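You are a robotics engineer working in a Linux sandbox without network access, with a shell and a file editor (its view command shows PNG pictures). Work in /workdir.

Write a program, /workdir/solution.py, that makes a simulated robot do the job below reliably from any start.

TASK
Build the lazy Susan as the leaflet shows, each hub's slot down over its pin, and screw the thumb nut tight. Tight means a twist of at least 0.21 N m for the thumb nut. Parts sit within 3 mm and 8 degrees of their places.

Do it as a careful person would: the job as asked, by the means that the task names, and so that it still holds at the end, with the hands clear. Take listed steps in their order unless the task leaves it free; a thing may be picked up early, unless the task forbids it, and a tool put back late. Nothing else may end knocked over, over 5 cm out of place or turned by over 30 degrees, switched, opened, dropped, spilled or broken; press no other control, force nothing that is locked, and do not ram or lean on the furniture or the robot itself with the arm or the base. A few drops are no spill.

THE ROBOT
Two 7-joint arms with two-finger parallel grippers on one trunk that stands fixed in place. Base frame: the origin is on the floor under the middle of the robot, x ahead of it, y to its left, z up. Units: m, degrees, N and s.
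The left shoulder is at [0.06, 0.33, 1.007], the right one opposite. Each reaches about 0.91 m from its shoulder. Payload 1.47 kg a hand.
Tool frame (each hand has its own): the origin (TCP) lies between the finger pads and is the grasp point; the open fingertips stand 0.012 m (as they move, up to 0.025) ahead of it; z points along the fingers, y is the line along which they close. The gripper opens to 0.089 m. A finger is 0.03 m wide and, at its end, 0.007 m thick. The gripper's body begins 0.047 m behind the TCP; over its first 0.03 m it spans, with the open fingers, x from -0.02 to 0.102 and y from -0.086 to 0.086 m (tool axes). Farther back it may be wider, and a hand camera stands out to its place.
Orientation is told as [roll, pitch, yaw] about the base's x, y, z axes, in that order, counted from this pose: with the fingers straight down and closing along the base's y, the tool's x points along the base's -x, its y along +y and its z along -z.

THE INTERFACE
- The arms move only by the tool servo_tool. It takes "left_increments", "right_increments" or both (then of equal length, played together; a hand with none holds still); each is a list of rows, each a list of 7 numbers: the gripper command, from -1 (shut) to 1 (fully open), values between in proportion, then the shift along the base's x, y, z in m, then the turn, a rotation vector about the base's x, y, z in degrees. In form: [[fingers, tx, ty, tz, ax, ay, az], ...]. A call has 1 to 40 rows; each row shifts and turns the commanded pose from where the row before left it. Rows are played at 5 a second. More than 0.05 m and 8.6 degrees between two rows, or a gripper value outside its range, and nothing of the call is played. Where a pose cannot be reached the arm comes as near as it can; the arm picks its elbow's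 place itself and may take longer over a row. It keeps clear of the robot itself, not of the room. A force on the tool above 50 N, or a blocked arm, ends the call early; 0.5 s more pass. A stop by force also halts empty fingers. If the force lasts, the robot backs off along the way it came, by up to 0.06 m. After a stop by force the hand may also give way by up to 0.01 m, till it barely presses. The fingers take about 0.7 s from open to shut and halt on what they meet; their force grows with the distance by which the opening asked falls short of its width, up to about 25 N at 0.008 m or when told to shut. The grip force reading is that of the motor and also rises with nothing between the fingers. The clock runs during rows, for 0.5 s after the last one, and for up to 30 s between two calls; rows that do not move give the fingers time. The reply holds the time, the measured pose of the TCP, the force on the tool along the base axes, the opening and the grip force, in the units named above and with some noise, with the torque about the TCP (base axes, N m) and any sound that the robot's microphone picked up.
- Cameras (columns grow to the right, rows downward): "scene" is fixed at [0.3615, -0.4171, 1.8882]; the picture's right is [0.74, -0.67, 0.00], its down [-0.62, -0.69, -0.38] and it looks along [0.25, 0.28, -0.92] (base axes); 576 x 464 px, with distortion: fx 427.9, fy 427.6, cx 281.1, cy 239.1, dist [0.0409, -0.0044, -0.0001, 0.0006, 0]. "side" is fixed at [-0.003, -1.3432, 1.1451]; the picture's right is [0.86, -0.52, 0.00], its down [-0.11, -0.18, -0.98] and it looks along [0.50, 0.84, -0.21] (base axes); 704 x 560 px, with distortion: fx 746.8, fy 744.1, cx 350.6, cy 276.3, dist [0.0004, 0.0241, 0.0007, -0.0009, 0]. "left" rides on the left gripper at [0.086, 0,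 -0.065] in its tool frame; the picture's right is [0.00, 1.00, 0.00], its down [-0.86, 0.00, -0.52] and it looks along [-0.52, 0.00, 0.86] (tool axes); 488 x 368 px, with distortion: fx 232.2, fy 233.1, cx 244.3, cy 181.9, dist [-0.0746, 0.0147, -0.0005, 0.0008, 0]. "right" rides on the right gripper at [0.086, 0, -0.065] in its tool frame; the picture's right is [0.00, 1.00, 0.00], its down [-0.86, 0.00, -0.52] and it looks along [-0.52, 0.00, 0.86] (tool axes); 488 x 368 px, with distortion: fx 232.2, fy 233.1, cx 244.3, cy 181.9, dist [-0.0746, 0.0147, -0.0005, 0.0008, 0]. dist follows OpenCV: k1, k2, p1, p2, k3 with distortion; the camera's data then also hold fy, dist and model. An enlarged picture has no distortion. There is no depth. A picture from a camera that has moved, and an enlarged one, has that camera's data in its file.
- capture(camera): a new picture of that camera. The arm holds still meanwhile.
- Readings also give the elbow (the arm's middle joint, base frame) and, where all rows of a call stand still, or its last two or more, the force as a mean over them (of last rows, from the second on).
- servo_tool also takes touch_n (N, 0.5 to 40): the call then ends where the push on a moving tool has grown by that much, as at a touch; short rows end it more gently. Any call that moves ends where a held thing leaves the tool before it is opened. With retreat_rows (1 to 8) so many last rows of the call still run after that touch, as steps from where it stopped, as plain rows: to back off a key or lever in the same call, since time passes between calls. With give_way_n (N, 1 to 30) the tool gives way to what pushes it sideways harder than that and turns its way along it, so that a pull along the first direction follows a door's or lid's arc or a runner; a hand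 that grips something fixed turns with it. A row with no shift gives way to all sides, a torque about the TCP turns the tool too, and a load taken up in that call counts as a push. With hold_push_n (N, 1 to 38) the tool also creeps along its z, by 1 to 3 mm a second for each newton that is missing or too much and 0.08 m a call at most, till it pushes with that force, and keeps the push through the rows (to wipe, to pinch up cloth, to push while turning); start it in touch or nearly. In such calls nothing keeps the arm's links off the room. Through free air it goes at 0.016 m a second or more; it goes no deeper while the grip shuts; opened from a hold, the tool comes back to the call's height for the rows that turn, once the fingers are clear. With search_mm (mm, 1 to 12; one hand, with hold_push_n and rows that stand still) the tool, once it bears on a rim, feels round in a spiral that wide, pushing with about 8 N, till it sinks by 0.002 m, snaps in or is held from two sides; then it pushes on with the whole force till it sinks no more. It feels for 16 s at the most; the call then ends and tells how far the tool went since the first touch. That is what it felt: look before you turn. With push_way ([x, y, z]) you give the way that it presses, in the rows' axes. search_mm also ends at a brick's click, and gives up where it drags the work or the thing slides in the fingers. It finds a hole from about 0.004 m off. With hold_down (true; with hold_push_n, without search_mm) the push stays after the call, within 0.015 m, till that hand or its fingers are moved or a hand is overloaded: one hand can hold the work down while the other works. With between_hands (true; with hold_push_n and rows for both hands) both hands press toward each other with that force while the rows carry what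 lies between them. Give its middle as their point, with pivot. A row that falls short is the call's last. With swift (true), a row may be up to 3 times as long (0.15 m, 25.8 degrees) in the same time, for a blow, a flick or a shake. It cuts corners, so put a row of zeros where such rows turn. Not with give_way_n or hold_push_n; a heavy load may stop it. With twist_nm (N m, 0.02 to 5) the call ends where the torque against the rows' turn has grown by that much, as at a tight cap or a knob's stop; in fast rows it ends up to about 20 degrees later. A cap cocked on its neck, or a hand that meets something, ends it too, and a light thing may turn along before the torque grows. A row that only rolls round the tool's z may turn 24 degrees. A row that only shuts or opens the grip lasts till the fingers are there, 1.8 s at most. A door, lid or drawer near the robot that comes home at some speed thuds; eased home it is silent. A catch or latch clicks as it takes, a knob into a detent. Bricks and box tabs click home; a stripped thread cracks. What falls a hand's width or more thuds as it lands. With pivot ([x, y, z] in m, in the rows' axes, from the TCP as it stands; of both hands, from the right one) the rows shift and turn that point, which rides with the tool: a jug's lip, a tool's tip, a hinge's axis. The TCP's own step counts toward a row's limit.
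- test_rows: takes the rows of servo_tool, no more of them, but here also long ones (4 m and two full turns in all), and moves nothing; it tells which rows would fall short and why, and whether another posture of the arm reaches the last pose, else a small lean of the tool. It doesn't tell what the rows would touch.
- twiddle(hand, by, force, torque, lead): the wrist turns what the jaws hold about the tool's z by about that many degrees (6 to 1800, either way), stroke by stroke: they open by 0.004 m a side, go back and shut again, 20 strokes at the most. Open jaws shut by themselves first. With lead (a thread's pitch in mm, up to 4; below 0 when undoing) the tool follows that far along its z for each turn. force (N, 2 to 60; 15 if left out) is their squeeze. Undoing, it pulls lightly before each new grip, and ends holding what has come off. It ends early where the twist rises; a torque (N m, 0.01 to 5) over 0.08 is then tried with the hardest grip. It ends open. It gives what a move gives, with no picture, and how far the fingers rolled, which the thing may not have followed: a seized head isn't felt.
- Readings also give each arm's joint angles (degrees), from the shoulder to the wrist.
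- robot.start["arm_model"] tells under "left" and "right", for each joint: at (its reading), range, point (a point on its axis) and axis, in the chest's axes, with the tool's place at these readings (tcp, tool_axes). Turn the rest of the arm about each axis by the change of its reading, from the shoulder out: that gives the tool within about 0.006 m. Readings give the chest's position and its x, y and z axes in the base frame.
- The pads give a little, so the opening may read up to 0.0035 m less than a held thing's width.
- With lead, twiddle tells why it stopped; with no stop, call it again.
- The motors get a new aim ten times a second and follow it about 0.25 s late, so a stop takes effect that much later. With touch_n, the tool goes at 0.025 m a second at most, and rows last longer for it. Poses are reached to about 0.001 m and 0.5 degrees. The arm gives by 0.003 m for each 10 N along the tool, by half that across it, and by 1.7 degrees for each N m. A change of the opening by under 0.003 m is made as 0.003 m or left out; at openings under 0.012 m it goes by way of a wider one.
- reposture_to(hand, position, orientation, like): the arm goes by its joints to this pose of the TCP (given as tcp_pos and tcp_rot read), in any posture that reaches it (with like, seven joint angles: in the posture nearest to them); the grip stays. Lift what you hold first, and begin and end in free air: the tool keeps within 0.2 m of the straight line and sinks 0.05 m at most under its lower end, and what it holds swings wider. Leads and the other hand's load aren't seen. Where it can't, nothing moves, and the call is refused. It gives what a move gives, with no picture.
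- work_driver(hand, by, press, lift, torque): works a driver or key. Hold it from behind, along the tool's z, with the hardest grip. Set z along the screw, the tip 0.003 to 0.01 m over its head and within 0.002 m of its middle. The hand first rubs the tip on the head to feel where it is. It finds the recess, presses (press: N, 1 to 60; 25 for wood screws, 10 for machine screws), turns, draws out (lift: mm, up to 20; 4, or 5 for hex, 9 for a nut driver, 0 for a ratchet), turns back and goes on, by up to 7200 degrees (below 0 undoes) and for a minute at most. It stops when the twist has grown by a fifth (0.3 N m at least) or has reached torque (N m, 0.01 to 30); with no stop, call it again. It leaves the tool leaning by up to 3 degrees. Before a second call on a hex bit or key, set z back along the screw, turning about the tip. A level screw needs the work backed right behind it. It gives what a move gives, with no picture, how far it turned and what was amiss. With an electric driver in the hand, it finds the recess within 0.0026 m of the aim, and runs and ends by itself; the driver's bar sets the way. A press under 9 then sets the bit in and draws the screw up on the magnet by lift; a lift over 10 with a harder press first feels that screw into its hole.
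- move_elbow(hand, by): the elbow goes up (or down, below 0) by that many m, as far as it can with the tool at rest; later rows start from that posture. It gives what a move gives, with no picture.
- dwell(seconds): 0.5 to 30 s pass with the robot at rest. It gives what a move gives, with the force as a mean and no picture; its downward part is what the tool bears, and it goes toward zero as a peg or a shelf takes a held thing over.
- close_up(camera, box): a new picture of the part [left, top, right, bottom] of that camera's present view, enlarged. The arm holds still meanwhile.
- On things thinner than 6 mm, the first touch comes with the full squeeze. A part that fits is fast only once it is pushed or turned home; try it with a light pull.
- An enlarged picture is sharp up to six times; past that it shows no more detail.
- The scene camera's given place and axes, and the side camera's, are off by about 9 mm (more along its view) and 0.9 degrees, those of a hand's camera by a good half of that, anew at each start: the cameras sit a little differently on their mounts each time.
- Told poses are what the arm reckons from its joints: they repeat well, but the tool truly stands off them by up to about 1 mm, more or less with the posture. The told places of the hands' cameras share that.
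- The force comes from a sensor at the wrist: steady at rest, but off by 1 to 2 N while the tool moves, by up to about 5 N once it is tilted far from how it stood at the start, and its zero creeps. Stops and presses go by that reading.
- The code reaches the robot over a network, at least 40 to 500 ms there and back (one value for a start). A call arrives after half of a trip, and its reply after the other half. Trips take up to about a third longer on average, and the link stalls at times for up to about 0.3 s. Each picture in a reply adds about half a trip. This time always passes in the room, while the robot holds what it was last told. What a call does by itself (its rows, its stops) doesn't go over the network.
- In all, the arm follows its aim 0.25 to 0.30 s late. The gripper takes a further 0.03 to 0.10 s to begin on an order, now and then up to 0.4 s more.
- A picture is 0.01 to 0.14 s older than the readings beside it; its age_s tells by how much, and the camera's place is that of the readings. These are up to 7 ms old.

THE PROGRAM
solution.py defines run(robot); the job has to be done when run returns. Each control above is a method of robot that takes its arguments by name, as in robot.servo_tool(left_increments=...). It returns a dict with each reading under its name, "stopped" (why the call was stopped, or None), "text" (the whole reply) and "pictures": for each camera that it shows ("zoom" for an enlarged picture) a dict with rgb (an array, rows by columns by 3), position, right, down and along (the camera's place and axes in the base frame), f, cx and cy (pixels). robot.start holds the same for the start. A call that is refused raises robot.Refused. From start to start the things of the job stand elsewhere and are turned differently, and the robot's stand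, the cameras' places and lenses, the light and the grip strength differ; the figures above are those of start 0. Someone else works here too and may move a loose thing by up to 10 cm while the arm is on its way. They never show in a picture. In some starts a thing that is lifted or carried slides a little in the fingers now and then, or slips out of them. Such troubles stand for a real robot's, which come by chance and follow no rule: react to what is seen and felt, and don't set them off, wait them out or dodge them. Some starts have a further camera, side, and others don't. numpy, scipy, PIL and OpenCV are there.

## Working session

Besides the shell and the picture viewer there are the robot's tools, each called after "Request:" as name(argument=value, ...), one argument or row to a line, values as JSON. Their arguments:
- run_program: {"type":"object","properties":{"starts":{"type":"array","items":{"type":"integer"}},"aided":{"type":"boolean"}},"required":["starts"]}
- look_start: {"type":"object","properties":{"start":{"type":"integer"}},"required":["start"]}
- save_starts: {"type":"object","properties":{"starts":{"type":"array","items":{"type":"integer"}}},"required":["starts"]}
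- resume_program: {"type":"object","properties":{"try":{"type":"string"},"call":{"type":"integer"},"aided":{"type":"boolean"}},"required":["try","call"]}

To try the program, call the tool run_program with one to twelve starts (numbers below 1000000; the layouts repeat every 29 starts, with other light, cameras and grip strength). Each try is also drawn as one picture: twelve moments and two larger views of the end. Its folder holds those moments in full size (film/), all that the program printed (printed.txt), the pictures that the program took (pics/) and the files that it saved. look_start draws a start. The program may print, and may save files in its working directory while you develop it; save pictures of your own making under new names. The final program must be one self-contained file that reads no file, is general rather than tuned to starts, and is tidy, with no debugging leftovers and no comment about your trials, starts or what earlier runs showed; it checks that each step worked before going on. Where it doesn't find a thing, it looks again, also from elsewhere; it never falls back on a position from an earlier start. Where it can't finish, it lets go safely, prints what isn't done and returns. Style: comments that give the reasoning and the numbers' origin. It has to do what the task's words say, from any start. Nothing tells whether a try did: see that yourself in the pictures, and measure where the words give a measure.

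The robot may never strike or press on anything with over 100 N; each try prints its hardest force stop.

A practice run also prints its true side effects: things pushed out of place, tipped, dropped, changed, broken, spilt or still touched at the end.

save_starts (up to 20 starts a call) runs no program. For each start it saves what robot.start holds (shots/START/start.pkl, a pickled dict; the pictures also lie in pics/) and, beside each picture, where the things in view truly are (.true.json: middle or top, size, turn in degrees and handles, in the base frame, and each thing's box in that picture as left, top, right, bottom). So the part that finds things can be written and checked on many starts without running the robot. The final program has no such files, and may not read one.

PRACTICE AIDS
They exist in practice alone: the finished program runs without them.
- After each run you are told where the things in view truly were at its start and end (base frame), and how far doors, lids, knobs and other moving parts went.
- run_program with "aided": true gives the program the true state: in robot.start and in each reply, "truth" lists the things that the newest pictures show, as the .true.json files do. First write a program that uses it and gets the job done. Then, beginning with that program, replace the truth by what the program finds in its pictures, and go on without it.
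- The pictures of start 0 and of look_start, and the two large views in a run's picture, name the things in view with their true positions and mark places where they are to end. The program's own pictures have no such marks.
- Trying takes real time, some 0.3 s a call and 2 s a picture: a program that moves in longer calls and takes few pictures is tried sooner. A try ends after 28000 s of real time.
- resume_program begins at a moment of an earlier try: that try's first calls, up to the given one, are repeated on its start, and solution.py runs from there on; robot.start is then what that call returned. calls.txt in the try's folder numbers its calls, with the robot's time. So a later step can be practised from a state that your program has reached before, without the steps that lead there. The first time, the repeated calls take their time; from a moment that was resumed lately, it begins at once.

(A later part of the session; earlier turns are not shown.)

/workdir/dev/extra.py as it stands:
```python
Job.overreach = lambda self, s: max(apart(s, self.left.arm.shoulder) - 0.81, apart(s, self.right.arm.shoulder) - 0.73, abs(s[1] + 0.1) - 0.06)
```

```bash
cd /workdir && rm dev/extra.py && ./build.sh dev "" && cat src/00_head.py src/10_geometry.py src/20_view.py
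```

```text
2077 solution.py
"""Build the lazy Susan: pole, two tiers (pin, hub, ring, shelf, collar), pivot plate and thumb nut.

Everything is located by laying a part's known outline over the edges in the hand cameras' pictures.
Lengths are in m and angles in degrees, except inside fits, where small turns are in radians.
"""
from collections import namedtuple
from contextlib import suppress
from functools import partial
from itertools import product

import cv2
import numpy as np
from scipy.spatial.transform import Rotation

# ---------------------------------------------------------------- the kit, as measured in close-ups

TABLE = 0.740                 # height of the table top
BASE_HALF, BASE_TOP = 0.1098, TABLE + 0.0114
SOCKET_TOP, SOCKET_R = TABLE + 0.042, 0.0189
SLOT_HALF = (0.0043, 0.0096)              # the socket's slot; its long side lies along the base's y

# The pole's own frame: origin in the middle of its shoulder, z up the pole, x along the cross holes.
POLE_R, POLE_LENGTH = 0.0095, 0.2247      # from the shoulder to the top face
TANG_HALF, TANG_LENGTH = (0.004, 0.0093), 0.025
STUD_R, STUD_LENGTH, PITCH = 0.004, 0.0208, 0.00125
HOLE_R, HOLE_HEIGHTS = 0.0034, (0.020, 0.1355)
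POLE_ON_REST = TABLE + 0.019              # height of its axis as it is laid out

PIN_R, PIN_HALF = 0.003, 0.025
PIN_ON_REST = TABLE + 0.0165
PIN_THROUGH = 0.028                       # from this depth on, a pin's tip shows behind the pole

# radius and height are those of what the fingers take (for a shelf, its boss); bore is the hole's
# radius, bevel its lead-in; grip is how high over the part's underside the fingers' low corner goes.
Round = namedtuple("Round", "radius height bore bevel grip")
ROUND = {
    "hub": Round(0.0219, 0.022, 0.010, 0.0008, 0.005),
    "ring": Round(0.0209, 0.008, 0.010, 0.0007, 0.0018),
    "shelf": Round(0.017, 0.030, 0.010, 0.0003, 0.011),
    "collar": Round(0.0159, 0.014, 0.010, 0.0006, 0.003),
    "plate": Round(0.0269, 0.012, 0.0044, 0.0007, 0.002),
    "nut": Round(0.0158, 0.015, 0.0046, 0.0008, 0.0035),
}
TRAY_R, TRAY_HEIGHT = 0.128, 0.026        # a shelf's rim
TRAY_FLOOR = 0.004                        # the thickness of its floor
DOT_R, DOT_CIRCLE = 0.0018, 0.020         # the four dots on the pivot plate's top
NOTCH_WIDTH = 0.007                       # the slot in a hub's underside
HUB_DROP = 0.006                          # a seated hub's underside is this far under its pin's axis

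# ---------------------------------------------------------------- the gripper, in its tool frame

FULL_OPENING = 0.089
PAD_HALF, FINGER_THICKNESS = 0.0147, 0.0074
# A finger's pad, back and links as blocks: half width along x, then corners as (y, z) from the pad's tip.
FINGER_BLOCKS = [(0.0158, [(-0.0006, -0.0005), (0.008, -0.0005), (0.008, -0.04), (-0.0006, -0.04)]),
                 (0.0158, [(0.005, -0.0185), (0.0125, -0.0185), (0.0125, -0.04), (0.005, -0.04)]),
                 (0.021, [(0.0, -0.038), (0.016, -0.038), (0.045, -0.066), (0.045, -0.07), (0.0, -0.07)])]
# Ranges along x, y and z of the body's front, the body and wrist, the box under it and the camera.
BODY_BOXES = [((-0.02, 0.04), (-0.05, 0.05), (-0.06, -0.047)), ((-0.032, 0.045), (-0.05, 0.05), (-0.24, -0.08)),
              ((-0.054, -0.04), (-0.028, 0.028), (-0.14, -0.081)), ((0.06, 0.102), (-0.04, 0.04), (-0.09, -0.052))]
CAMERA_AT = np.array([0.086, 0.0, -0.065])
CAMERA_AXES = np.array([[0.0, 1.0, 0.0], [-0.8561, 0.0, -0.5168], [-0.5168, 0.0, 0.8561]])

ORIGIN, UP = np.zeros(3), np.array([0.0, 0.0, 1.0])


def fingertip(opening):
    """How far the tips stand ahead of the TCP: they swing on 55 mm links, from 12 mm (open) to 25 mm."""
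    return np.sqrt(0.055 ** 2 - (opening / 2 - 0.009) ** 2) - 0.030


def low_corner(opening):
    """The pads' corner that is lowest with the camera on top."""
    return np.array([-PAD_HALF, 0, fingertip(opening)])

# ---------------------------------------------------------------- geometry

def unit(v):
    return np.asarray(v, float) / np.linalg.norm(v)


def rotation(vector):
    """Rotation matrix of a rotation vector in radians."""
    angle = np.linalg.norm(vector)
    if angle < 1e-12:
        return np.eye(3)
    x, y, z = np.asarray(vector) / angle
    k = np.array([[0, -z, y], [z, 0, -x], [-y, x, 0]])
    return np.eye(3) + np.sin(angle) * k + (1 - np.cos(angle)) * k @ k


def about(axis, degrees):
    return rotation(np.radians(degrees) * unit(axis))


def yawed(degrees):
    return about(UP, degrees)


def turn_of(matrix):
    """Rotation vector in degrees."""
    return Rotation.from_matrix(matrix).as_rotvec(degrees=True)


def swing(a, b):
    """The least rotation that takes direction a to direction b."""
    axis = np.cross(unit(a), unit(b))
    sine = np.linalg.norm(axis)
    return rotation(axis / sine * np.arctan2(sine, unit(a) @ unit(b))) if sine > 1e-9 else np.eye(3)


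def heading(degrees):
    return yawed(degrees)[:, 0]


def azimuth(v):
    return float(np.degrees(np.arctan2(v[1], v[0])))


def wrap(degrees, period=360):
    return (degrees + period / 2) % period - period / 2


def at_height(p, z):
    return np.array([p[0], p[1], z])


def apart(a, b):
    """The distance between two places on the map."""
    return np.hypot(a[0] - b[0], a[1] - b[1])


def tool(towards, pitch=60):
    """Tool axes with the camera on top and the fingers tipped up from straight down by pitch."""
    s, c = np.sin(np.radians(pitch)), np.cos(np.radians(pitch))
    return yawed(towards) @ np.array([[c, 0, s], [0, -1, 0], [s, 0, -c]])


# An outline is an array of shape (2, n, 3): n points on a thing's edges, and the edges' directions.

def segment(a, b, n):
    a, b = np.asarray(a, float), np.asarray(b, float)
    steps = (np.arange(n)[:, None] + 0.5) / n
    return np.array([a + steps * (b - a), np.tile(unit(b - a), (n, 1))])


def arc(radius, z, n, middle=0.0, half=np.pi):
    a = middle + half * (2 * (np.arange(n) + 0.5) / n - 1)
    return np.array([np.c_[radius * np.cos(a), radius * np.sin(a), np.full(n, z)],
                     np.c_[-np.sin(a), np.cos(a), np.zeros(n)]])


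def rectangle(half_x, half_y, z, n):
    corners = np.array([[half_x, half_y, z], [-half_x, half_y, z], [-half_x, -half_y, z], [half_x, -half_y, z]])
    return join(*[segment(0.9 * a + 0.1 * b, 0.1 * a + 0.9 * b, n) for a, b in zip(corners, np.roll(corners, 1, 0))])


def flanks(eye, radius, z0, z1, n):
    """The two lines that bound a cylinder round the z axis, as seen from eye."""
    middle, half = np.arctan2(eye[1], eye[0]), np.arccos(min(radius / np.hypot(eye[0], eye[1]), 1))
    sides = [radius * np.array([np.cos(a), np.sin(a), 0]) for a in (middle - half, middle + half)]
    return join(*[segment(side + z0 * UP, side + z1 * UP, n) for side in sides])


def join(*outlines):
    return np.concatenate(outlines, axis=1)


def placed(outline, origin, axes=np.eye(3)):
    points, directions = outline @ axes.T
    return np.array([points + origin, directions])


# ---------------------------------------------------------------- pictures

def edge_field(image, sigma):
    """Each pixel's edge direction as (cos, sin) of the doubled angle, so that light on dark counts like
    dark on light. Its length nears 1 from a step of some 10 grey levels on, whatever the exposure."""
    smooth = cv2.GaussianBlur(image, (0, 0), sigma)
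    gx, gy = (cv2.Sobel(smooth, cv2.CV_32F, dx, 1 - dx, scale=sigma / 8) for dx in (1, 0))
    xx, yy, xy = (gx * gx).mean(2), (gy * gy).mean(2), (gx * gy).mean(2)
    return np.array([xx - yy, 2 * xy]) / (xx + yy + 2.5 ** 2)


Edges = namedtuple("Edges", "pixels across weight visible")


class View:
    """One picture of a hand's camera, with the tool's pose and the fingers' opening at that moment.

    mount is what the camera's given data are off by: shift and turn in tool axes, and focal scale.
    """

    def __init__(self, picture, opening, mount):
        self.image = picture["rgb"].astype(np.float32)
        self.smooth = cv2.GaussianBlur(self.image, (0, 0), 0.8)
        self.size = np.array(self.image.shape[1::-1])
        self.given_focal = np.array([picture["f"], picture.get("fy", picture["f"])])
        self.centre = np.array([picture["cx"], picture["cy"]]) - 0.5   # given from the first pixel's corner
        self.lens = np.array(picture.get("dist", np.zeros(5)), float)
        u, _, v = np.linalg.svd(np.array([picture["right"], picture["down"], picture["along"]], float))
        self.tool_axes = (u @ v).T @ CAMERA_AXES
        self.tcp = np.array(picture["position"]) - self.tool_axes @ CAMERA_AT
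        self.opening = opening
        self.fields = {}
        self.set_mount(mount)
        self.clear = np.pad(np.ones(self.size[::-1] - 6, np.uint8), 3)
        self.hide_finger(self, 1)
        self.hide_finger(self, -1)

    def set_mount(self, mount):
        self.eye = self.tcp + self.tool_axes @ (CAMERA_AT + mount[:3])
        self.axes = CAMERA_AXES @ rotation(mount[3:6]).T @ self.tool_axes.T
        self.focal = self.given_focal * (1 + mount[6])

    def project(self, points):
        q = (np.asarray(points) - self.eye) @ self.axes.T
        depth = np.maximum(q[..., 2], 1e-3)
        x, y = q[..., 0] / depth, q[..., 1] / depth
        k1, k2, p1, p2, k3 = self.lens
        r2 = x * x + y * y
        k = 1 + r2 * (k1 + r2 * (k2 + r2 * k3))
        bent = [x * k + 2 * p1 * x * y + p2 * (r2 + 2 * x * x), y * k + p1 * (r2 + 2 * y * y) + 2 * p2 * x * y]
        return np.stack(bent, -1) * self.focal + self.centre

    def pixels(self, length, point):
        """How many pixels a length spans at that point."""
        return length * self.focal[0] / max((point - self.eye) @ self.axes[2], 0.01)

    def behind(self, point, z):
        """The place at the height z that is seen where point is."""
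        return self.eye + (point - self.eye) * (z - self.eye[2]) / (point[2] - self.eye[2])

    def hide(self, corners):
        """Mark where a convex body is in the picture, so that its edges are not taken for a part's."""
        pixels = np.clip(self.project(corners), -5000, 5000)
        cv2.fillConvexPoly(self.clear, cv2.convexHull(pixels.round().astype(np.int32)), 0)

    def hide_finger(self, owner, side):
        """owner is a view of the hand to which the finger belongs."""
        tip, w = fingertip(owner.opening), owner.opening / 2
        for half, section in FINGER_BLOCKS:
            corners = np.array([[x, side * (w + y), tip + z] for x in (half, -half) for y, z in section])
            self.hide(corners @ owner.tool_axes.T + owner.tcp)

    def lookup(self, array, pixels):
        index = np.clip(pixels.round(), 0, self.size - 1).astype(int)
        return array[..., index[..., 1], index[..., 0]]

    def colours(self, pixels):
        flat = np.clip(pixels, -9, 9999).astype(np.float32).reshape(len(pixels), -1, 2)
        found = cv2.remap(self.smooth, flat[..., 0], flat[..., 1], cv2.INTER_LINEAR, borderMode=cv2.BORDER_REPLICATE)
        return found.reshape(*pixels.shape[:-1], 3)

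    def table_colour(self):
        """Most things are greyer than the brown table, and the tan board is brighter."""
        points = np.stack(np.meshgrid(*np.linspace(AREA[0], AREA[1], 120).T, [TABLE]), -1).reshape(-1, 3)
        rays, pixels = points - self.eye, self.project(points)
        seen = (rays @ self.axes[2] > 0.5 * np.linalg.norm(rays, axis=1)) & (self.lookup(self.clear, pixels) > 0)
        colours = self.colours(pixels[seen]) + 1 if seen.sum() > 20 else self.smooth.reshape(-1, 3) + 1
        redness = colours[:, 0] / colours[:, 2]
        brown = colours[redness >= 0.8 * np.percentile(redness, 80)]
        return np.median(brown[brown.sum(1) <= np.percentile(brown.sum(1), 60)], 0)

    def trace(self, outline):
        """An outline's pixels, and the unit vectors along it in the picture."""
        pixels = self.project(outline[0])
        along = self.project(outline[0] + 1e-4 * outline[1]) - pixels
        return pixels, along / (np.linalg.norm(along, axis=1)[:, None] + 1e-12)

    def search(self, outline, reach, step):
        """Slide an outline over the picture, by up to reach in steps of step (both in m at its
        distance): the best shift in pixels, and its score, which is near 1 where edges run along
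        all that is seen of it and near 0 on mere texture."""
        stride = max(1, round(self.pixels(step, outline[0].mean(0))))
        if stride not in self.fields:
            self.fields[stride] = edge_field(self.image, max(0.8, 0.7 * stride))
        steps = max(1, round(self.pixels(reach, outline[0].mean(0)) / stride))
        shifts = np.mgrid[-steps:steps + 1, -steps:steps + 1].reshape(2, -1).T
        pixels, along = self.trace(outline)
        wanted = np.array([along[:, 1] ** 2 - along[:, 0] ** 2, -2 * along[:, 0] * along[:, 1]])
        moved = pixels + stride * shifts[:, None]
        clear = self.lookup(self.clear, moved)
        scores = ((self.lookup(self.fields[stride], moved) * wanted[:, None]).sum(0) * clear).sum(1)
        # Of two like matches the nearer one wins.
        scores *= (1 - 0.1 * (shifts ** 2).sum(1) / steps ** 2) / np.maximum(clear.sum(1), 0.6 * len(pixels))
        return stride * shifts[scores.argmax()], scores.max()

    def edges(self, outline, reach, shift=0):
        """For each point of an outline, the nearest clear edge within reach pixels across it."""
        pixels, along = self.trace(outline)
        pixels = pixels + shift
        across = np.c_[along[:, 1], -along[:, 0]]
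        offsets = np.arange(-reach - 1.5, reach + 1.51, 0.5)
        patch = (pixels[:, None, None] + offsets[:, None, None] * across[:, None, None]
                 + np.arange(-2, 3)[:, None] * along[:, None, None])
        profile = self.colours(patch).mean(2)
        slope = np.linalg.norm(profile[:, 2:] - profile[:, :-2], axis=2)
        before, here, after, offsets = slope[:, :-2], slope[:, 1:-1], slope[:, 2:], offsets[2:-2]
        merit = ((here >= after) & (here > before)) * np.minimum(here, 25)
        merit = merit * np.exp(-0.5 * (offsets / (0.8 * reach + 0.5)) ** 2)
        best = (np.arange(len(pixels)), merit.argmax(1))
        a, b, c = before[best], here[best], after[best]
        found = pixels + across * (offsets[best[1]] + 0.25 * (a - c) / np.minimum(a - 2 * b + c, -1e-6))[:, None]
        visible = self.lookup(self.clear, pixels) * self.lookup(self.clear, found)
        return Edges(found, across, visible * (merit[best] > 1.5) * np.minimum(b / 8, 1), visible)


def locate(views, model, starts, spread, reach, step=0.0007, drift=0.0):
    """Adjust a model's numbers till its outlines, model(numbers, view), lie on the edges in all views.

    Of the starts the one is taken whose outlines are best found within reach (m); spread tells how far
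    each number may be from it, and drift how far the later views' places may be off against the first's.
    Returns the numbers and, for each outline, the least share of it that has an edge in a view.
    """
    tried = [[view.search(outline, reach, step) for view in views for outline in model(np.array(start, float), view)]
             for start in starts]
    best = int(np.argmax([sum(score for _, score in found) for found in tried]))
    start, n = np.array(starts[best], float), len(spread)
    shifts, change = [shift for shift, _ in tried[best]], np.zeros(n + 3 * (len(views) - 1))

    def outlines(change):
        offsets = np.r_[0, 0, 0, drift * change[n:]].reshape(-1, 3)
        return ((view, placed(outline, offset)) for view, offset in zip(views, offsets)
                for outline in model(start + change[:n] * spread, view))

    def misfits(change):
        return np.concatenate([((view.project(outline[0]) - e.pixels) * e.across).sum(1)
                               for (view, outline), e in zip(outlines(change), edges)])

    for band in (5, 5, 3, 2, 2):
        edges = [view.edges(outline, band, shift) for (view, outline), shift in zip(outlines(change), shifts)]
        weight = np.concatenate([e.weight for e in edges]) ** 2
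        misfit = misfits(change)
        slopes = np.array([(misfits(change + 0.01 * one) - misfit) / 0.01 for one in np.eye(len(change))]).T
        before = change
        # Least squares in which far edges count less and less: some belong to reflections or other
        # things. Neighbouring points err alike, so the start is given the weight of four of them.
        for noise in (20, 5, 2, 1, 1) if np.any(shifts) else [band / 4] * 4:
            trusted = slopes.T * weight / (noise ** 2 + (misfit + slopes @ (change - before)) ** 2)
            prior = 4 / max(noise, 1) ** 2 * np.eye(len(change))
            change = np.linalg.solve(trusted @ slopes + prior, trusted @ (slopes @ before - misfit))
        shifts = np.zeros((len(shifts), 2))
    fits = np.split((np.abs(misfits(change)) < 1.5) & (weight > 0.06), np.cumsum([len(e.weight) for e in edges])[:-1])
    shares = [fit.sum() / max(e.visible.sum(), 0.5 * len(fit)) for fit, e in zip(fits, edges)]
    return start + change[:n] * spread, np.reshape(shares, (len(views), -1)).min(0)
```

```bash
cd /workdir && cat src/30_locate.py src/35_spot.py
```

```text
# ---------------------------------------------------------------- locating things

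def finger_outline(view):
    """The edges of both fingers that stand against the background; their tips are bevelled by 1.6 mm."""
    tip, w = fingertip(view.opening) - 0.0016, view.opening / 2 + 0.0001
    parts = []
    for s in (1, -1):
        inner, outer = s * w, s * (w + 0.0068)
        parts += [segment([-0.0142, inner, tip - 0.034], [-0.0142, inner, tip - 0.005], 20),
                  segment([-0.011, inner, tip], [0.010, inner, tip], 14),
                  segment([0.0164, outer, tip - 0.016], [0.0164, outer, tip - 0.005], 10),
                  segment([0.0164, inner + s * 0.003, tip - 0.0013], [0.0164, outer - s * 0.001, tip - 0.0013], 6)]
    return placed(join(*parts), view.tcp, view.tool_axes)


def base_outline(socket, yaw):
    board = rectangle(BASE_HALF, BASE_HALF, BASE_TOP - SOCKET_TOP, 12)
    return placed(join(board, rectangle(*SLOT_HALF, 0, 8), arc(SOCKET_R, 0, 32)), socket, yawed(yaw))


def calibrate_on_fingers(views):
    """The camera's mount, from the fingers in its pictures. That ties its place to the tool, but
    tells little about its turn. The given place may be 12 mm off."""
    def model(mount, view):
        view.set_mount(mount)
        return [finger_outline(view)]

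    for view in views:
        view.clear[3:-3, 3:-3] = 1
    starts = [np.r_[depth * CAMERA_AXES[2], np.zeros(4)] for depth in np.arange(-0.012, 0.013, 0.003)]
    mount, (share,) = locate(views, model, starts, [0.005] * 3 + [0.002] * 3 + [0.0005], 0.015)
    return mount, share


def calibrate_on_base(views, socket, yaw):
    """The camera's mount and the socket's place and yaw, from pictures of it from several sides."""
    def model(x, view):
        view.set_mount(x[:7])
        return [finger_outline(view), base_outline(x[7:10], np.degrees(x[10]))]

    mount, _ = calibrate_on_fingers(views)
    starts = [np.r_[mount, socket, np.radians(yaw + more)] for more in (-4, -2, 0, 2, 4)]
    x, shares = locate(views, model, starts, [0.005] * 3 + [0.015] * 3 + [0.002, 0.01, 0.01, 0.0006, 0.05], 0.015, 0.0015)
    return x[:7], x[7:10], np.degrees(x[10]), shares.min()


def locate_base(view, socket, yaw):
    starts = [[*socket[:2], np.radians(yaw + more)] for more in range(-12, 13, 2)]
    x, (share,) = locate([view], lambda x, v: [base_outline(at_height(x, SOCKET_TOP), np.degrees(x[2]))], starts, [0.01, 0.01, 0.05], 0.015, 0.0015)
    return at_height(x, SOCKET_TOP), np.degrees(x[2]), share


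def top_face(kind, foot):
    part = ROUND[kind]
    return placed(join(arc(part.radius, part.height - 0.0003, 48), arc(part.bore, part.height - part.bevel, 32)), foot)


def locate_lying(view, kind, foot):
    """A round part that stands level. It stands at foot's height unless another one fits clearly better,
    as when it has come down on something's edge."""
    def fit(z):
        top = view.behind(foot + ROUND[kind].height * UP, z + ROUND[kind].height)
        x, (share,) = locate([view], lambda x, v: [top_face(kind, at_height(x, z))], [top[:2]], [0.01, 0.01], 0.012)
        return at_height(x, z), share

    best = fit(foot[2])
    if best[1] < 0.8:
        other = max((fit(z) for z in foot[2] + np.arange(-0.012, 0.015, 0.003) if z > TABLE - 0.001), key=lambda f: f[1])
        best = other if other[1] > best[1] + 0.15 else best
    return best


def held_outlines(kind, foot, axes, eye):
    """The top's edge with the bore's near edge, and the bore's lower edge across from it. The bore's
    far edge at the top is left out: it is faint, and easily mistaken for the lower one."""
    part = ROUND[kind]
    eye = axes.T @ (eye - foot)
    near = np.arctan2(eye[1], eye[0])
    top = join(arc(part.radius, part.height - 0.0003, 48), arc(part.bore, part.height - part.bevel, 16, near, 1.2))
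    return [placed(outline, foot, axes) for outline in (top, arc(part.bore, part.bevel, 20, near + np.pi, 0.9))]


def locate_held(view, kind, foot, axes):
    """A round part between the pads. They fix it along the tool's y, but it may have slid or tipped in
    their plane. The camera looks almost along the bore, so only the bore's lower edge tells a tilt,
    and things seen through the bore can mimic that edge: a tilt is believed only where no such edge
    fits the part as it was taken, and another fits well."""
    middle = ROUND[kind].height * axes[:, 2]

    def pose(x):
        turn = rotation(x[3] * view.tool_axes[:, 1])
        return foot + view.tool_axes @ x[:3] + middle - turn @ middle, turn @ axes

    def fit(model, starts, tipping, reach):
        return locate([view], lambda x, v: model(*pose(x), v.eye), starts, [0.002, 0.0005, 0.002, tipping], reach, 0.0004)

    level, (share,) = fit(lambda *at: held_outlines(kind, *at)[:1], [np.zeros(4)], 1e-4, 0.012)
    x, shares = fit(partial(held_outlines, kind), [level], 0.03, 0.0004)
    if shares[1] < 0.6:
        x, shares = fit(partial(held_outlines, kind), [[*level[:3], np.radians(tip)] for tip in range(-20, 21, 2)], 0.02, 0.0004)
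    # A tilt is seen only to 1.5 degrees, and the bores' play takes up that much.
    return *pose(x if shares[1] >= 0.6 and abs(np.degrees(x[3])) > 2.5 else level), max(share, shares[0])


def locate_notch(view, foot):
    """Which way the slot under a standing hub runs: where its wall is darkest just over the table."""
    eye = view.eye - foot
    turns = azimuth(eye) + np.arange(-76, 76.1, 0.5)
    wall = np.array([[foot + ROUND["hub"].radius * heading(a) + z * UP for z in (0.002, 0.003, 0.004, 0.009, 0.011)] for a in turns])
    grey = view.colours(view.project(wall)).mean(2)
    darker = np.clip(1 - grey[:, :3].mean(1) / grey[:, 3:].mean(1), 0, 0.5)
    width = round(np.degrees(NOTCH_WIDTH / ROUND["hub"].radius) / 0.5)
    window = np.r_[-np.ones(8) / 16, np.ones(width) / width, -np.ones(8) / 16]
    score = np.convolve(darker, window, "valid")
    return wrap(turns[score.argmax() + len(window) // 2], 180), score.max()


def pin_axes(yaw, rise):
    """Axes with z along a pin, from its tail to its tip (radians)."""
    return rotation(yaw * UP) @ rotation([0, np.pi / 2 - rise, 0])


def pin_shaft(middle, axes, eye, back, front):
    return placed(flanks(axes.T @ (eye - middle), PIN_R, back, front, 14), middle, axes)


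def pin_end(middle, axes, eye, end):
    """The pin's tail (end = -1) or tip (1), which is bevelled by 0.9 mm."""
    eye, z = axes.T @ (eye - middle), end * PIN_HALF
    faces_eye = (eye[2] - z) * end > 0
    rim = arc(PIN_R - 0.0009, z, 14, np.arctan2(eye[1], eye[0]) + np.pi * faces_eye, 1.2)
    return placed(join(flanks(eye, PIN_R, 0.76 * z, 0.95 * z, 7), rim), middle, axes)


def lying_pin_outline(x, view):
    pin = x[:3], pin_axes(*x[3:]), view.eye
    return [join(pin_end(*pin, -1), pin_shaft(*pin, -0.0235, 0.0235), pin_end(*pin, 1))]


def locate_lying_pin(views, middle, yaw):
    """A pin that may lie at any height and lean on something, from two sides or more. The first picture
    tells the lines of sight to its ends, and the others how far along them the ends are.
    Returns its middle and axes, and the least share."""
    starts = [[*middle, np.radians(yaw + more), 0] for more in np.arange(-12, 13, 2)]
    x, _ = locate(views[:1], lying_pin_outline, starts, [0.01, 0.01, 0.01, 0.05, 0.001], 0.012, 0.0005)
    starts = []
    for lean in np.arange(-0.012, 0.013, 0.002):
        tail, tip = (views[0].behind(x[:3] + end * PIN_HALF * pin_axes(x[3], 0)[:, 2], x[2] + end * lean) for end in (-1, 1))
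        starts.append([*(tail + tip) / 2, np.radians(azimuth(tip - tail)), np.arcsin(unit(tip - tail)[2])])
    x, shares = locate(views, lying_pin_outline, starts, [0.01, 0.01, 0.01, 0.05, 0.1], 0.01, 0.0005, drift=0.0002)
    # A slope is seen only to 4 degrees.
    return x[:3], pin_axes(x[3], x[4] * (abs(np.degrees(x[4])) > 4)), shares.min()


def relocate_pin(view, middle, axes):
    """The same from one picture, with the pin's height and slope known."""
    start = [*middle, np.radians(azimuth(axes[:, 2])), np.arcsin(axes[2, 2])]
    x, (share,) = locate([view], lying_pin_outline, [start], [0.01, 0.01, 0.0003, 0.05, 0.001], 0.006, 0.0005)
    return x[:3], pin_axes(*x[3:]), share


def hole_outline(height, eye):
    """The mouth of a cross hole on the eye's side, in the pole's frame."""
    a = np.linspace(0, 2 * np.pi, 28, endpoint=False)
    y, z = HOLE_R * np.cos(a), HOLE_R * np.sin(a)
    x = np.sign(eye[0]) * np.sqrt(POLE_R ** 2 - y * y)
    directions = np.c_[y * z / x, -z, y]
    return np.array([np.c_[x, y, z + height], directions / np.linalg.norm(directions, axis=1)[:, None]])


def pole_at_hole(centre, yaw, eye):
    axes = rotation(yaw * UP)
    eye = axes.T @ (eye - centre)
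    return placed(join(hole_outline(0, eye), flanks(eye, POLE_R, -0.012, 0.02, 14)), centre, axes)


def locate_pin_at_hole(own, other, hole, yaw, middle, axes):
    """A held pin and the hole before it, seen by the holding hand and by the other one.
    Returns the hole's middle and yaw, the pin's middle and axes, and the lesser share."""
    def pin(x):
        return middle + own.tool_axes @ x[4:7], rotation(own.tool_axes @ x[7:]) @ axes

    def model(x, v):
        held = join(pin_shaft(*pin(x), v.eye, -0.0065, 0.0235), pin_end(*pin(x), v.eye, 1))
        return [pole_at_hole(x[:3], x[3], v.eye), held]

    other.hide_finger(own, np.sign((other.eye - own.tcp) @ own.tool_axes[:, 1]))
    starts = [np.r_[hole, np.radians(yaw), 0, 0, 0, 0, np.radians(tip), 0] for tip in (0, -5, 5, -10, 10, -16, 16)]
    x, shares = locate([own, other], model, starts, [0.003, 0.003, 0.001, 0.03, 0.004, 0.0004, 0.004, 0.004, 0.06, 0.004],
                       0.006, 0.0003, drift=0.0015)
    return x[:3], np.degrees(x[3]), *pin(x), shares.min()


def locate_pin_in_hole(views, hole, yaw, depth):
    """A pin that sticks in its hole by about depth. It hangs askew as far as its play lets it.
    Returns the hole's middle, the pin's middle and axes, and the least share."""
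    def pin(x):
        mouth = x[:3] - POLE_R * heading(yaw) + (PIN_R - HOLE_R) * UP
        axes = pin_axes(x[4], x[5])
        return mouth + (x[3] - PIN_HALF) * axes[:, 2], axes

    def model(x, v):
        eye = yawed(-yaw) @ (v.eye - x[:3])
        pole = placed(join(flanks(eye, POLE_R, 0.004, 0.02, 12), hole_outline(0, eye)[:, 3:12]), x[:3], yawed(yaw))
        shaft = pin_shaft(*pin(x), v.eye, -0.019, PIN_HALF - x[3] - 0.0015)
        return [pole, pin_end(*pin(x), v.eye, -1), pin_end(*pin(x), v.eye, 1) if depth > PIN_THROUGH else shaft]

    # The hole is 0.8 mm wider than the pin, and its mouth is chamfered.
    hanging = 0.0012 / depth if depth < PIN_HALF else 0
    starts = [[*hole, depth + more, np.radians(yaw + skew), hanging] for more in (0, -0.004, 0.004) for skew in (0, -4, 4)]
    x, shares = locate(views, model, starts, [0.001, 0.001, 0.0005, 0.004, 0.05, 0.05], 0.004, 0.0003, drift=0.0015)
    return x[:3], *pin(x), shares.min()


def tang_outline(eye):
    """The tang's edges that show, and the shoulder's, in the pole's frame."""
    (b, a), (sx, sy) = TANG_HALF, np.sign(eye[:2])
    corners = [(sx, 1), (sx, -1), (-sx if abs(eye[1]) > 0.35 * abs(eye[0]) else sx, sy)]
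    parts = [segment([i * b, j * a, 0.002 - TANG_LENGTH], [i * b, j * a, -0.004], 12) for i, j in corners]
    parts.append(segment([sx * b, -0.85 * a, -TANG_LENGTH], [sx * b, 0.85 * a, -TANG_LENGTH], 14))
    return join(*parts, arc(POLE_R, 0, 14, np.arctan2(eye[1], eye[0]), 1.3))


def lying_axes(yaw):
    """The pole's axes as it is laid out, with its stud towards yaw (radians) and its tang on edge."""
    return rotation(yaw * UP) @ np.array([[0, 0, 1], [-1, 0, 0], [0, -1, 0]])


def lying_pole_outlines(shoulder, axes, eye):
    """The shaft, the tang's end and the stud's end."""
    eye = axes.T @ (eye - shoulder)
    near, top = np.arctan2(eye[1], eye[0]), POLE_LENGTH
    stud = join(flanks(eye, STUD_R, top + 0.003, top + STUD_LENGTH - 0.002, 10), flanks(eye, POLE_R, top - 0.02, top - 0.002, 6),
                arc(STUD_R - 0.0005, top + STUD_LENGTH, 6, near, 1.0), arc(POLE_R - 0.0008, top, 12, near, 1.3))
    tang = join(tang_outline(eye), flanks(eye, POLE_R, 0.002, 0.02, 6))
    return [placed(outline, shoulder, axes) for outline in (flanks(eye, POLE_R, 0.02, top - 0.02, 30), tang, stud)]


def locate_lying_pole(view, middle, yaw, reach):
    """The pole with its stud towards about yaw. Returns the shaft's middle, the yaw, and the scores
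    of the shaft, the tang's end and the stud's end."""
    def model(x, v):
        axes = lying_axes(x[2])
        return lying_pole_outlines(at_height(x, middle[2]) - POLE_LENGTH / 2 * axes[:, 2], axes, v.eye)

    # The long shaft is found first. The ends, which are easily mistaken, are then only slid along it.
    starts = [[*middle[:2], np.radians(yaw + more)] for more in (0, -1, 1, -2, 2, -3, 3)]
    x, _ = locate([view], lambda x, v: model(x, v)[:1], starts, [0.01, 0.01, 0.03], reach, 0.001)
    starts = [x + along * heading(np.degrees(x[2])) for along in np.arange(-3 * reach, 3 * reach, 0.001)]
    x, _ = locate([view], model, starts, [0.003, 0.003, 0.005], 0.001, 0.001)
    return at_height(x, middle[2]), np.degrees(x[2]), np.array([view.search(o, 0.0005, 0.0005)[1] for o in model(x, view)])


def locate_tang(views, shoulder, axes, socket, yaw):
    """The held pole's lower end and the socket under it, from two sides.
    Returns the shoulder's place and the pole's axes, the socket's place and yaw, and the lesser share."""
    def model(x, v):
        turned = rotation(x[3:6]) @ axes
        eye = turned.T @ (v.eye - x[:3])
        pole = join(tang_outline(axes.T @ (v.eye - shoulder)), hole_outline(HOLE_HEIGHTS[0], eye), flanks(eye, POLE_R, 0.002, 0.04, 14))
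        return [placed(pole, x[:3], turned), placed(join(rectangle(*SLOT_HALF, 0, 8), arc(SOCKET_R, 0, 32)), x[6:9], rotation(x[9] * UP))]

    starts = [np.r_[shoulder, 0, 0, np.radians(turn), socket, np.radians(yaw)] for turn in (0, -5, 5, -10, 10)]
    x, shares = locate(views, model, starts, [0.005] * 3 + [0.02, 0.02, 0.1] + [0.003, 0.003, 0.001, 0.01], 0.015, 0.0004, drift=0.0007)
    return x[:3], rotation(x[3:6]) @ axes, x[6:9], np.degrees(x[9]), shares.min()


def dots_outline(yaw):
    """The pivot plate's four dots, in its own frame."""
    return join(*[placed(arc(DOT_R, ROUND["plate"].height + 0.0004, 16), DOT_CIRCLE * heading(yaw + a)) for a in (0, 90, 180, 270)])


def stud_outline(eye):
    """The stud's tip; the origin is in the pole's top face."""
    return join(arc(STUD_R - 0.001, STUD_LENGTH, 20), arc(STUD_R, STUD_LENGTH - 0.0015, 8, np.arctan2(eye[1], eye[0]), 1.2))


def locate_pole_top(view, top, bare):
    """Once the plate covers the top face, its dots stand in for that: its white rim hardly shows against the tray."""
    def model(x, v):
        eye = v.eye - x[:3]
        near = np.arctan2(eye[1], eye[0])
        below = [arc(POLE_R - 0.0016, 0, 24, near, 2.3), arc(POLE_R, -0.0015, 24, near, 2.3)] if bare else [dots_outline(np.degrees(x[3]))]
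        return [placed(join(stud_outline(eye), *below), x[:3])]

    starts = [[*top, np.radians(yaw)] for yaw in ([0] if bare else range(0, 90, 3))]
    x, (share,) = locate([view], model, starts, [0.01, 0.01, 0.0004, 0.05], 0.015, 0.0005)
    return x[:3], share


# ---------------------------------------------------------------- spotting loose things

# The part of the table that the arms reach; the leaflet stands behind it.
AREA = np.array([[0.515, -0.72], [1.01, 0.56]])

# A top face's (brightness, blueness), as logarithms of its ratio to the brown table's: that cancels
# exposure and colour cast.
WHITE, BLUE, GREY, BLACK = (0.8, 0.38), (0.23, 0.93), (0.08, 0.39), (-0.5, 0.39)
COLOUR = {"hub": WHITE, "ring": BLUE, "collar": GREY, "plate": WHITE, "nut": BLACK}

# place is the middle of the underside for round parts, of the axis for pins and the pole, and of
# the socket's top for the base. yaw is the way that a pin or the pole lies, or the base's x.
Sighting = namedtuple("Sighting", "kind place yaw score")


class Overhead:
    """A picture redrawn as a map with square cells, true to scale at the height z."""

    def __init__(self, view, z, cell):
        self.cell = cell
        # Farther than 0.42 m from the camera a pixel spans over 2 mm, too much for the small parts.
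        reach = 0.42 if cell < 0.002 else 0.7
        low, high = np.maximum(AREA[0], view.eye[:2] - reach), np.minimum(AREA[1], view.eye[:2] + reach)
        self.cells = np.stack(np.meshgrid(*[np.arange(a, b, cell) for a, b in zip(low, high)], [z], indexing="ij"), -1)[:, :, 0]
        rays = self.cells - view.eye
        distance = np.linalg.norm(rays, axis=2)
        pixels = view.project(self.cells)
        # Far off its axis the lens formula folds back into the picture.
        valid = (rays @ view.axes[2] > 0.5 * distance) & (distance < reach)
        self.seen = (view.lookup(view.clear, pixels) * valid).astype(np.float32)
        self.colours = view.colours(pixels)
        r, g, b = np.moveaxis(np.log((self.colours + 2) / (view.table_colour() + 2)), -1, 0).astype(np.float32)
        self.brightness, self.blueness, self.greenness = (r + g + b) / 3, b - r, g - (r + b) / 2

    def stencil(self, reach, yaw=0.0):
        """Offsets along and across yaw of the cells round a middle one, and their distances."""
        steps = np.arange(-int(reach / self.cell), int(reach / self.cell) + 1) * self.cell
        x, y = np.tensordot(yawed(-yaw)[:2, :2], np.meshgrid(steps, steps, indexing="ij"), 1)
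        return x, y, np.hypot(x, y) + 1e-9

    def total(self, image, weights):
        return cv2.filter2D(image * self.seen, -1, weights.astype(np.float32), borderType=cv2.BORDER_CONSTANT)

    def mean(self, image, shape):
        """The mean of what is seen of a shape, laid round each cell; it fades where under 60% is seen."""
        return self.total(image, shape) / np.maximum(self.total(1, shape), 0.6 * shape.sum())

    def roundness(self, *radii):
        """For each radius, how much of a circle round each cell runs along edges."""
        field = edge_field(self.colours, 1.0)
        x, y, r = self.stencil(max(radii) + 3 * self.cell)
        for radius in radii:
            ring = np.exp(-0.5 * ((r - radius) / (0.55 * self.cell)) ** 2)
            along = self.total(field[0], ring * (y * y - x * x) / r ** 2) + self.total(field[1], ring * 2 * x * y / r ** 2)
            yield along / np.maximum(self.total(1, ring), 0.75 * ring.sum())

    def best_yaw(self, shade, yaws, reach, shapes):
        """By how much shade is higher in the first of shapes(x, y) than in each of the others,
        at the yaw that suits each cell best."""
        scores = []
        for yaw in yaws:
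            body, *borders = shapes(*self.stencil(reach, yaw)[:2])
            scores.append(np.min([self.total(shade, body / body.sum() - b / b.sum()) for b in borders], 0))
        return np.max(scores, 0), np.asarray(yaws)[np.argmax(scores, 0)]

    def peaks(self, kind, score, least, apart, drop=0.0, yaws=None):
        score, found = score.copy(), []
        while score.max() > least and len(found) < 4:
            at = np.unravel_index(score.argmax(), score.shape)
            found.append(Sighting(kind, self.cells[at] - drop * UP, 0.0 if yaws is None else yaws[at], score[at]))
            score[np.linalg.norm(self.cells - self.cells[at], axis=2) < apart] = -1
        return found


def spot_small_round(view, kind, floor):
    """An edge round the top, one round the bore, and the right colour between them."""
    part = ROUND[kind]
    chart = Overhead(view, floor + part.height, 0.00125)
    outer, inner = chart.roundness(part.radius, part.bore)
    r = chart.stencil(part.radius)[2]
    face = (r > part.bore + 0.0015) & (r < part.radius - 0.0015)
    off = np.hypot((chart.mean(chart.brightness, face) - COLOUR[kind][0]) / 0.4,
                   (chart.mean(chart.blueness, face) - COLOUR[kind][1]) / 0.3)
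    return chart.peaks(kind, (0.7 * outer + 0.3 * inner) * np.exp(-0.25 * off ** 4), 0.68, 0.03, part.height)


def spot_shelf(view, floor):
    """An edge along the rim, and white within it."""
    chart = Overhead(view, floor + TRAY_HEIGHT, 0.003)
    rim, = chart.roundness(TRAY_R)
    white = chart.mean(np.clip(chart.blueness / 0.25, 0, 1), chart.stencil(0.1)[2] < 0.1)
    return chart.peaks("shelf", rim * white, 0.55, 0.2, TRAY_HEIGHT)


def bar(half_length, half_width):
    """A bar, the strips on its two sides, and its continuation, so that a long edge does not pass."""
    def shapes(x, y):
        beside = [(np.abs(x) < half_length) & (np.abs(y - s * 2.8 * half_width) < 0.7 * half_width) for s in (1, -1)]
        beyond = (np.abs(np.abs(x) - 1.4 * half_length) < 0.15 * half_length) & (np.abs(y) < 1.5 * half_width)
        return [(np.abs(x) < half_length) & (np.abs(y) < half_width), *beside, beyond]
    return shapes


def spot_pin(view, z):
    """Brass is greener and less blue than both the table and the wooden rest."""
    chart = Overhead(view, z, 0.00125)
    brass = np.clip((2 * chart.greenness - chart.blueness) / 0.7, 0, 1)
    score, yaws = chart.best_yaw(brass, np.arange(-90, 90, 10), 0.04, bar(PIN_HALF, 0.0025))
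    return chart.peaks("pin", score, 0.42, 0.04, yaws=yaws)


def spot_pole(view, z):
    """The polished pole mirrors the grey ceiling along its top."""
    chart = Overhead(view, z, 0.003)
    score, yaws = chart.best_yaw(np.clip(chart.blueness / 0.3, 0, 1), np.arange(0, 180, 3), 0.18, bar(POLE_LENGTH / 2, 0.007))
    return chart.peaks("pole", score * (chart.cells[..., 0] < 0.9), 0.5, 0.2, yaws=yaws)


def spot_base(view):
    """A square tan board with a white socket in its middle."""
    def within_and_without(x, y):
        return [np.abs(np.maximum(np.abs(x), np.abs(y)) - BASE_HALF - s) < 0.006 for s in (-0.006, 0.006)]

    chart = Overhead(view, BASE_TOP, 0.003)
    tan = ((chart.brightness > 0.15) & (chart.blueness < 0.1)).astype(np.float32)
    score, yaws = chart.best_yaw(tan, np.arange(-45, 45, 3), 0.175, within_and_without)
    socket = chart.mean(chart.brightness, chart.stencil(0.03)[2] < 0.03) > 0.4
    return chart.peaks("base", score * socket, 0.45, 0.2, BASE_TOP - SOCKET_TOP, yaws)


def spot(view, kind, floor=TABLE):
    if kind == "base":
        return spot_base(view)
    if kind == "pole":
        return spot_pole(view, POLE_ON_REST)
    if kind == "pin":
        return spot_pin(view, floor + PIN_ON_REST - TABLE)
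    return spot_shelf(view, floor) if kind == "shelf" else spot_small_round(view, kind, floor)
```

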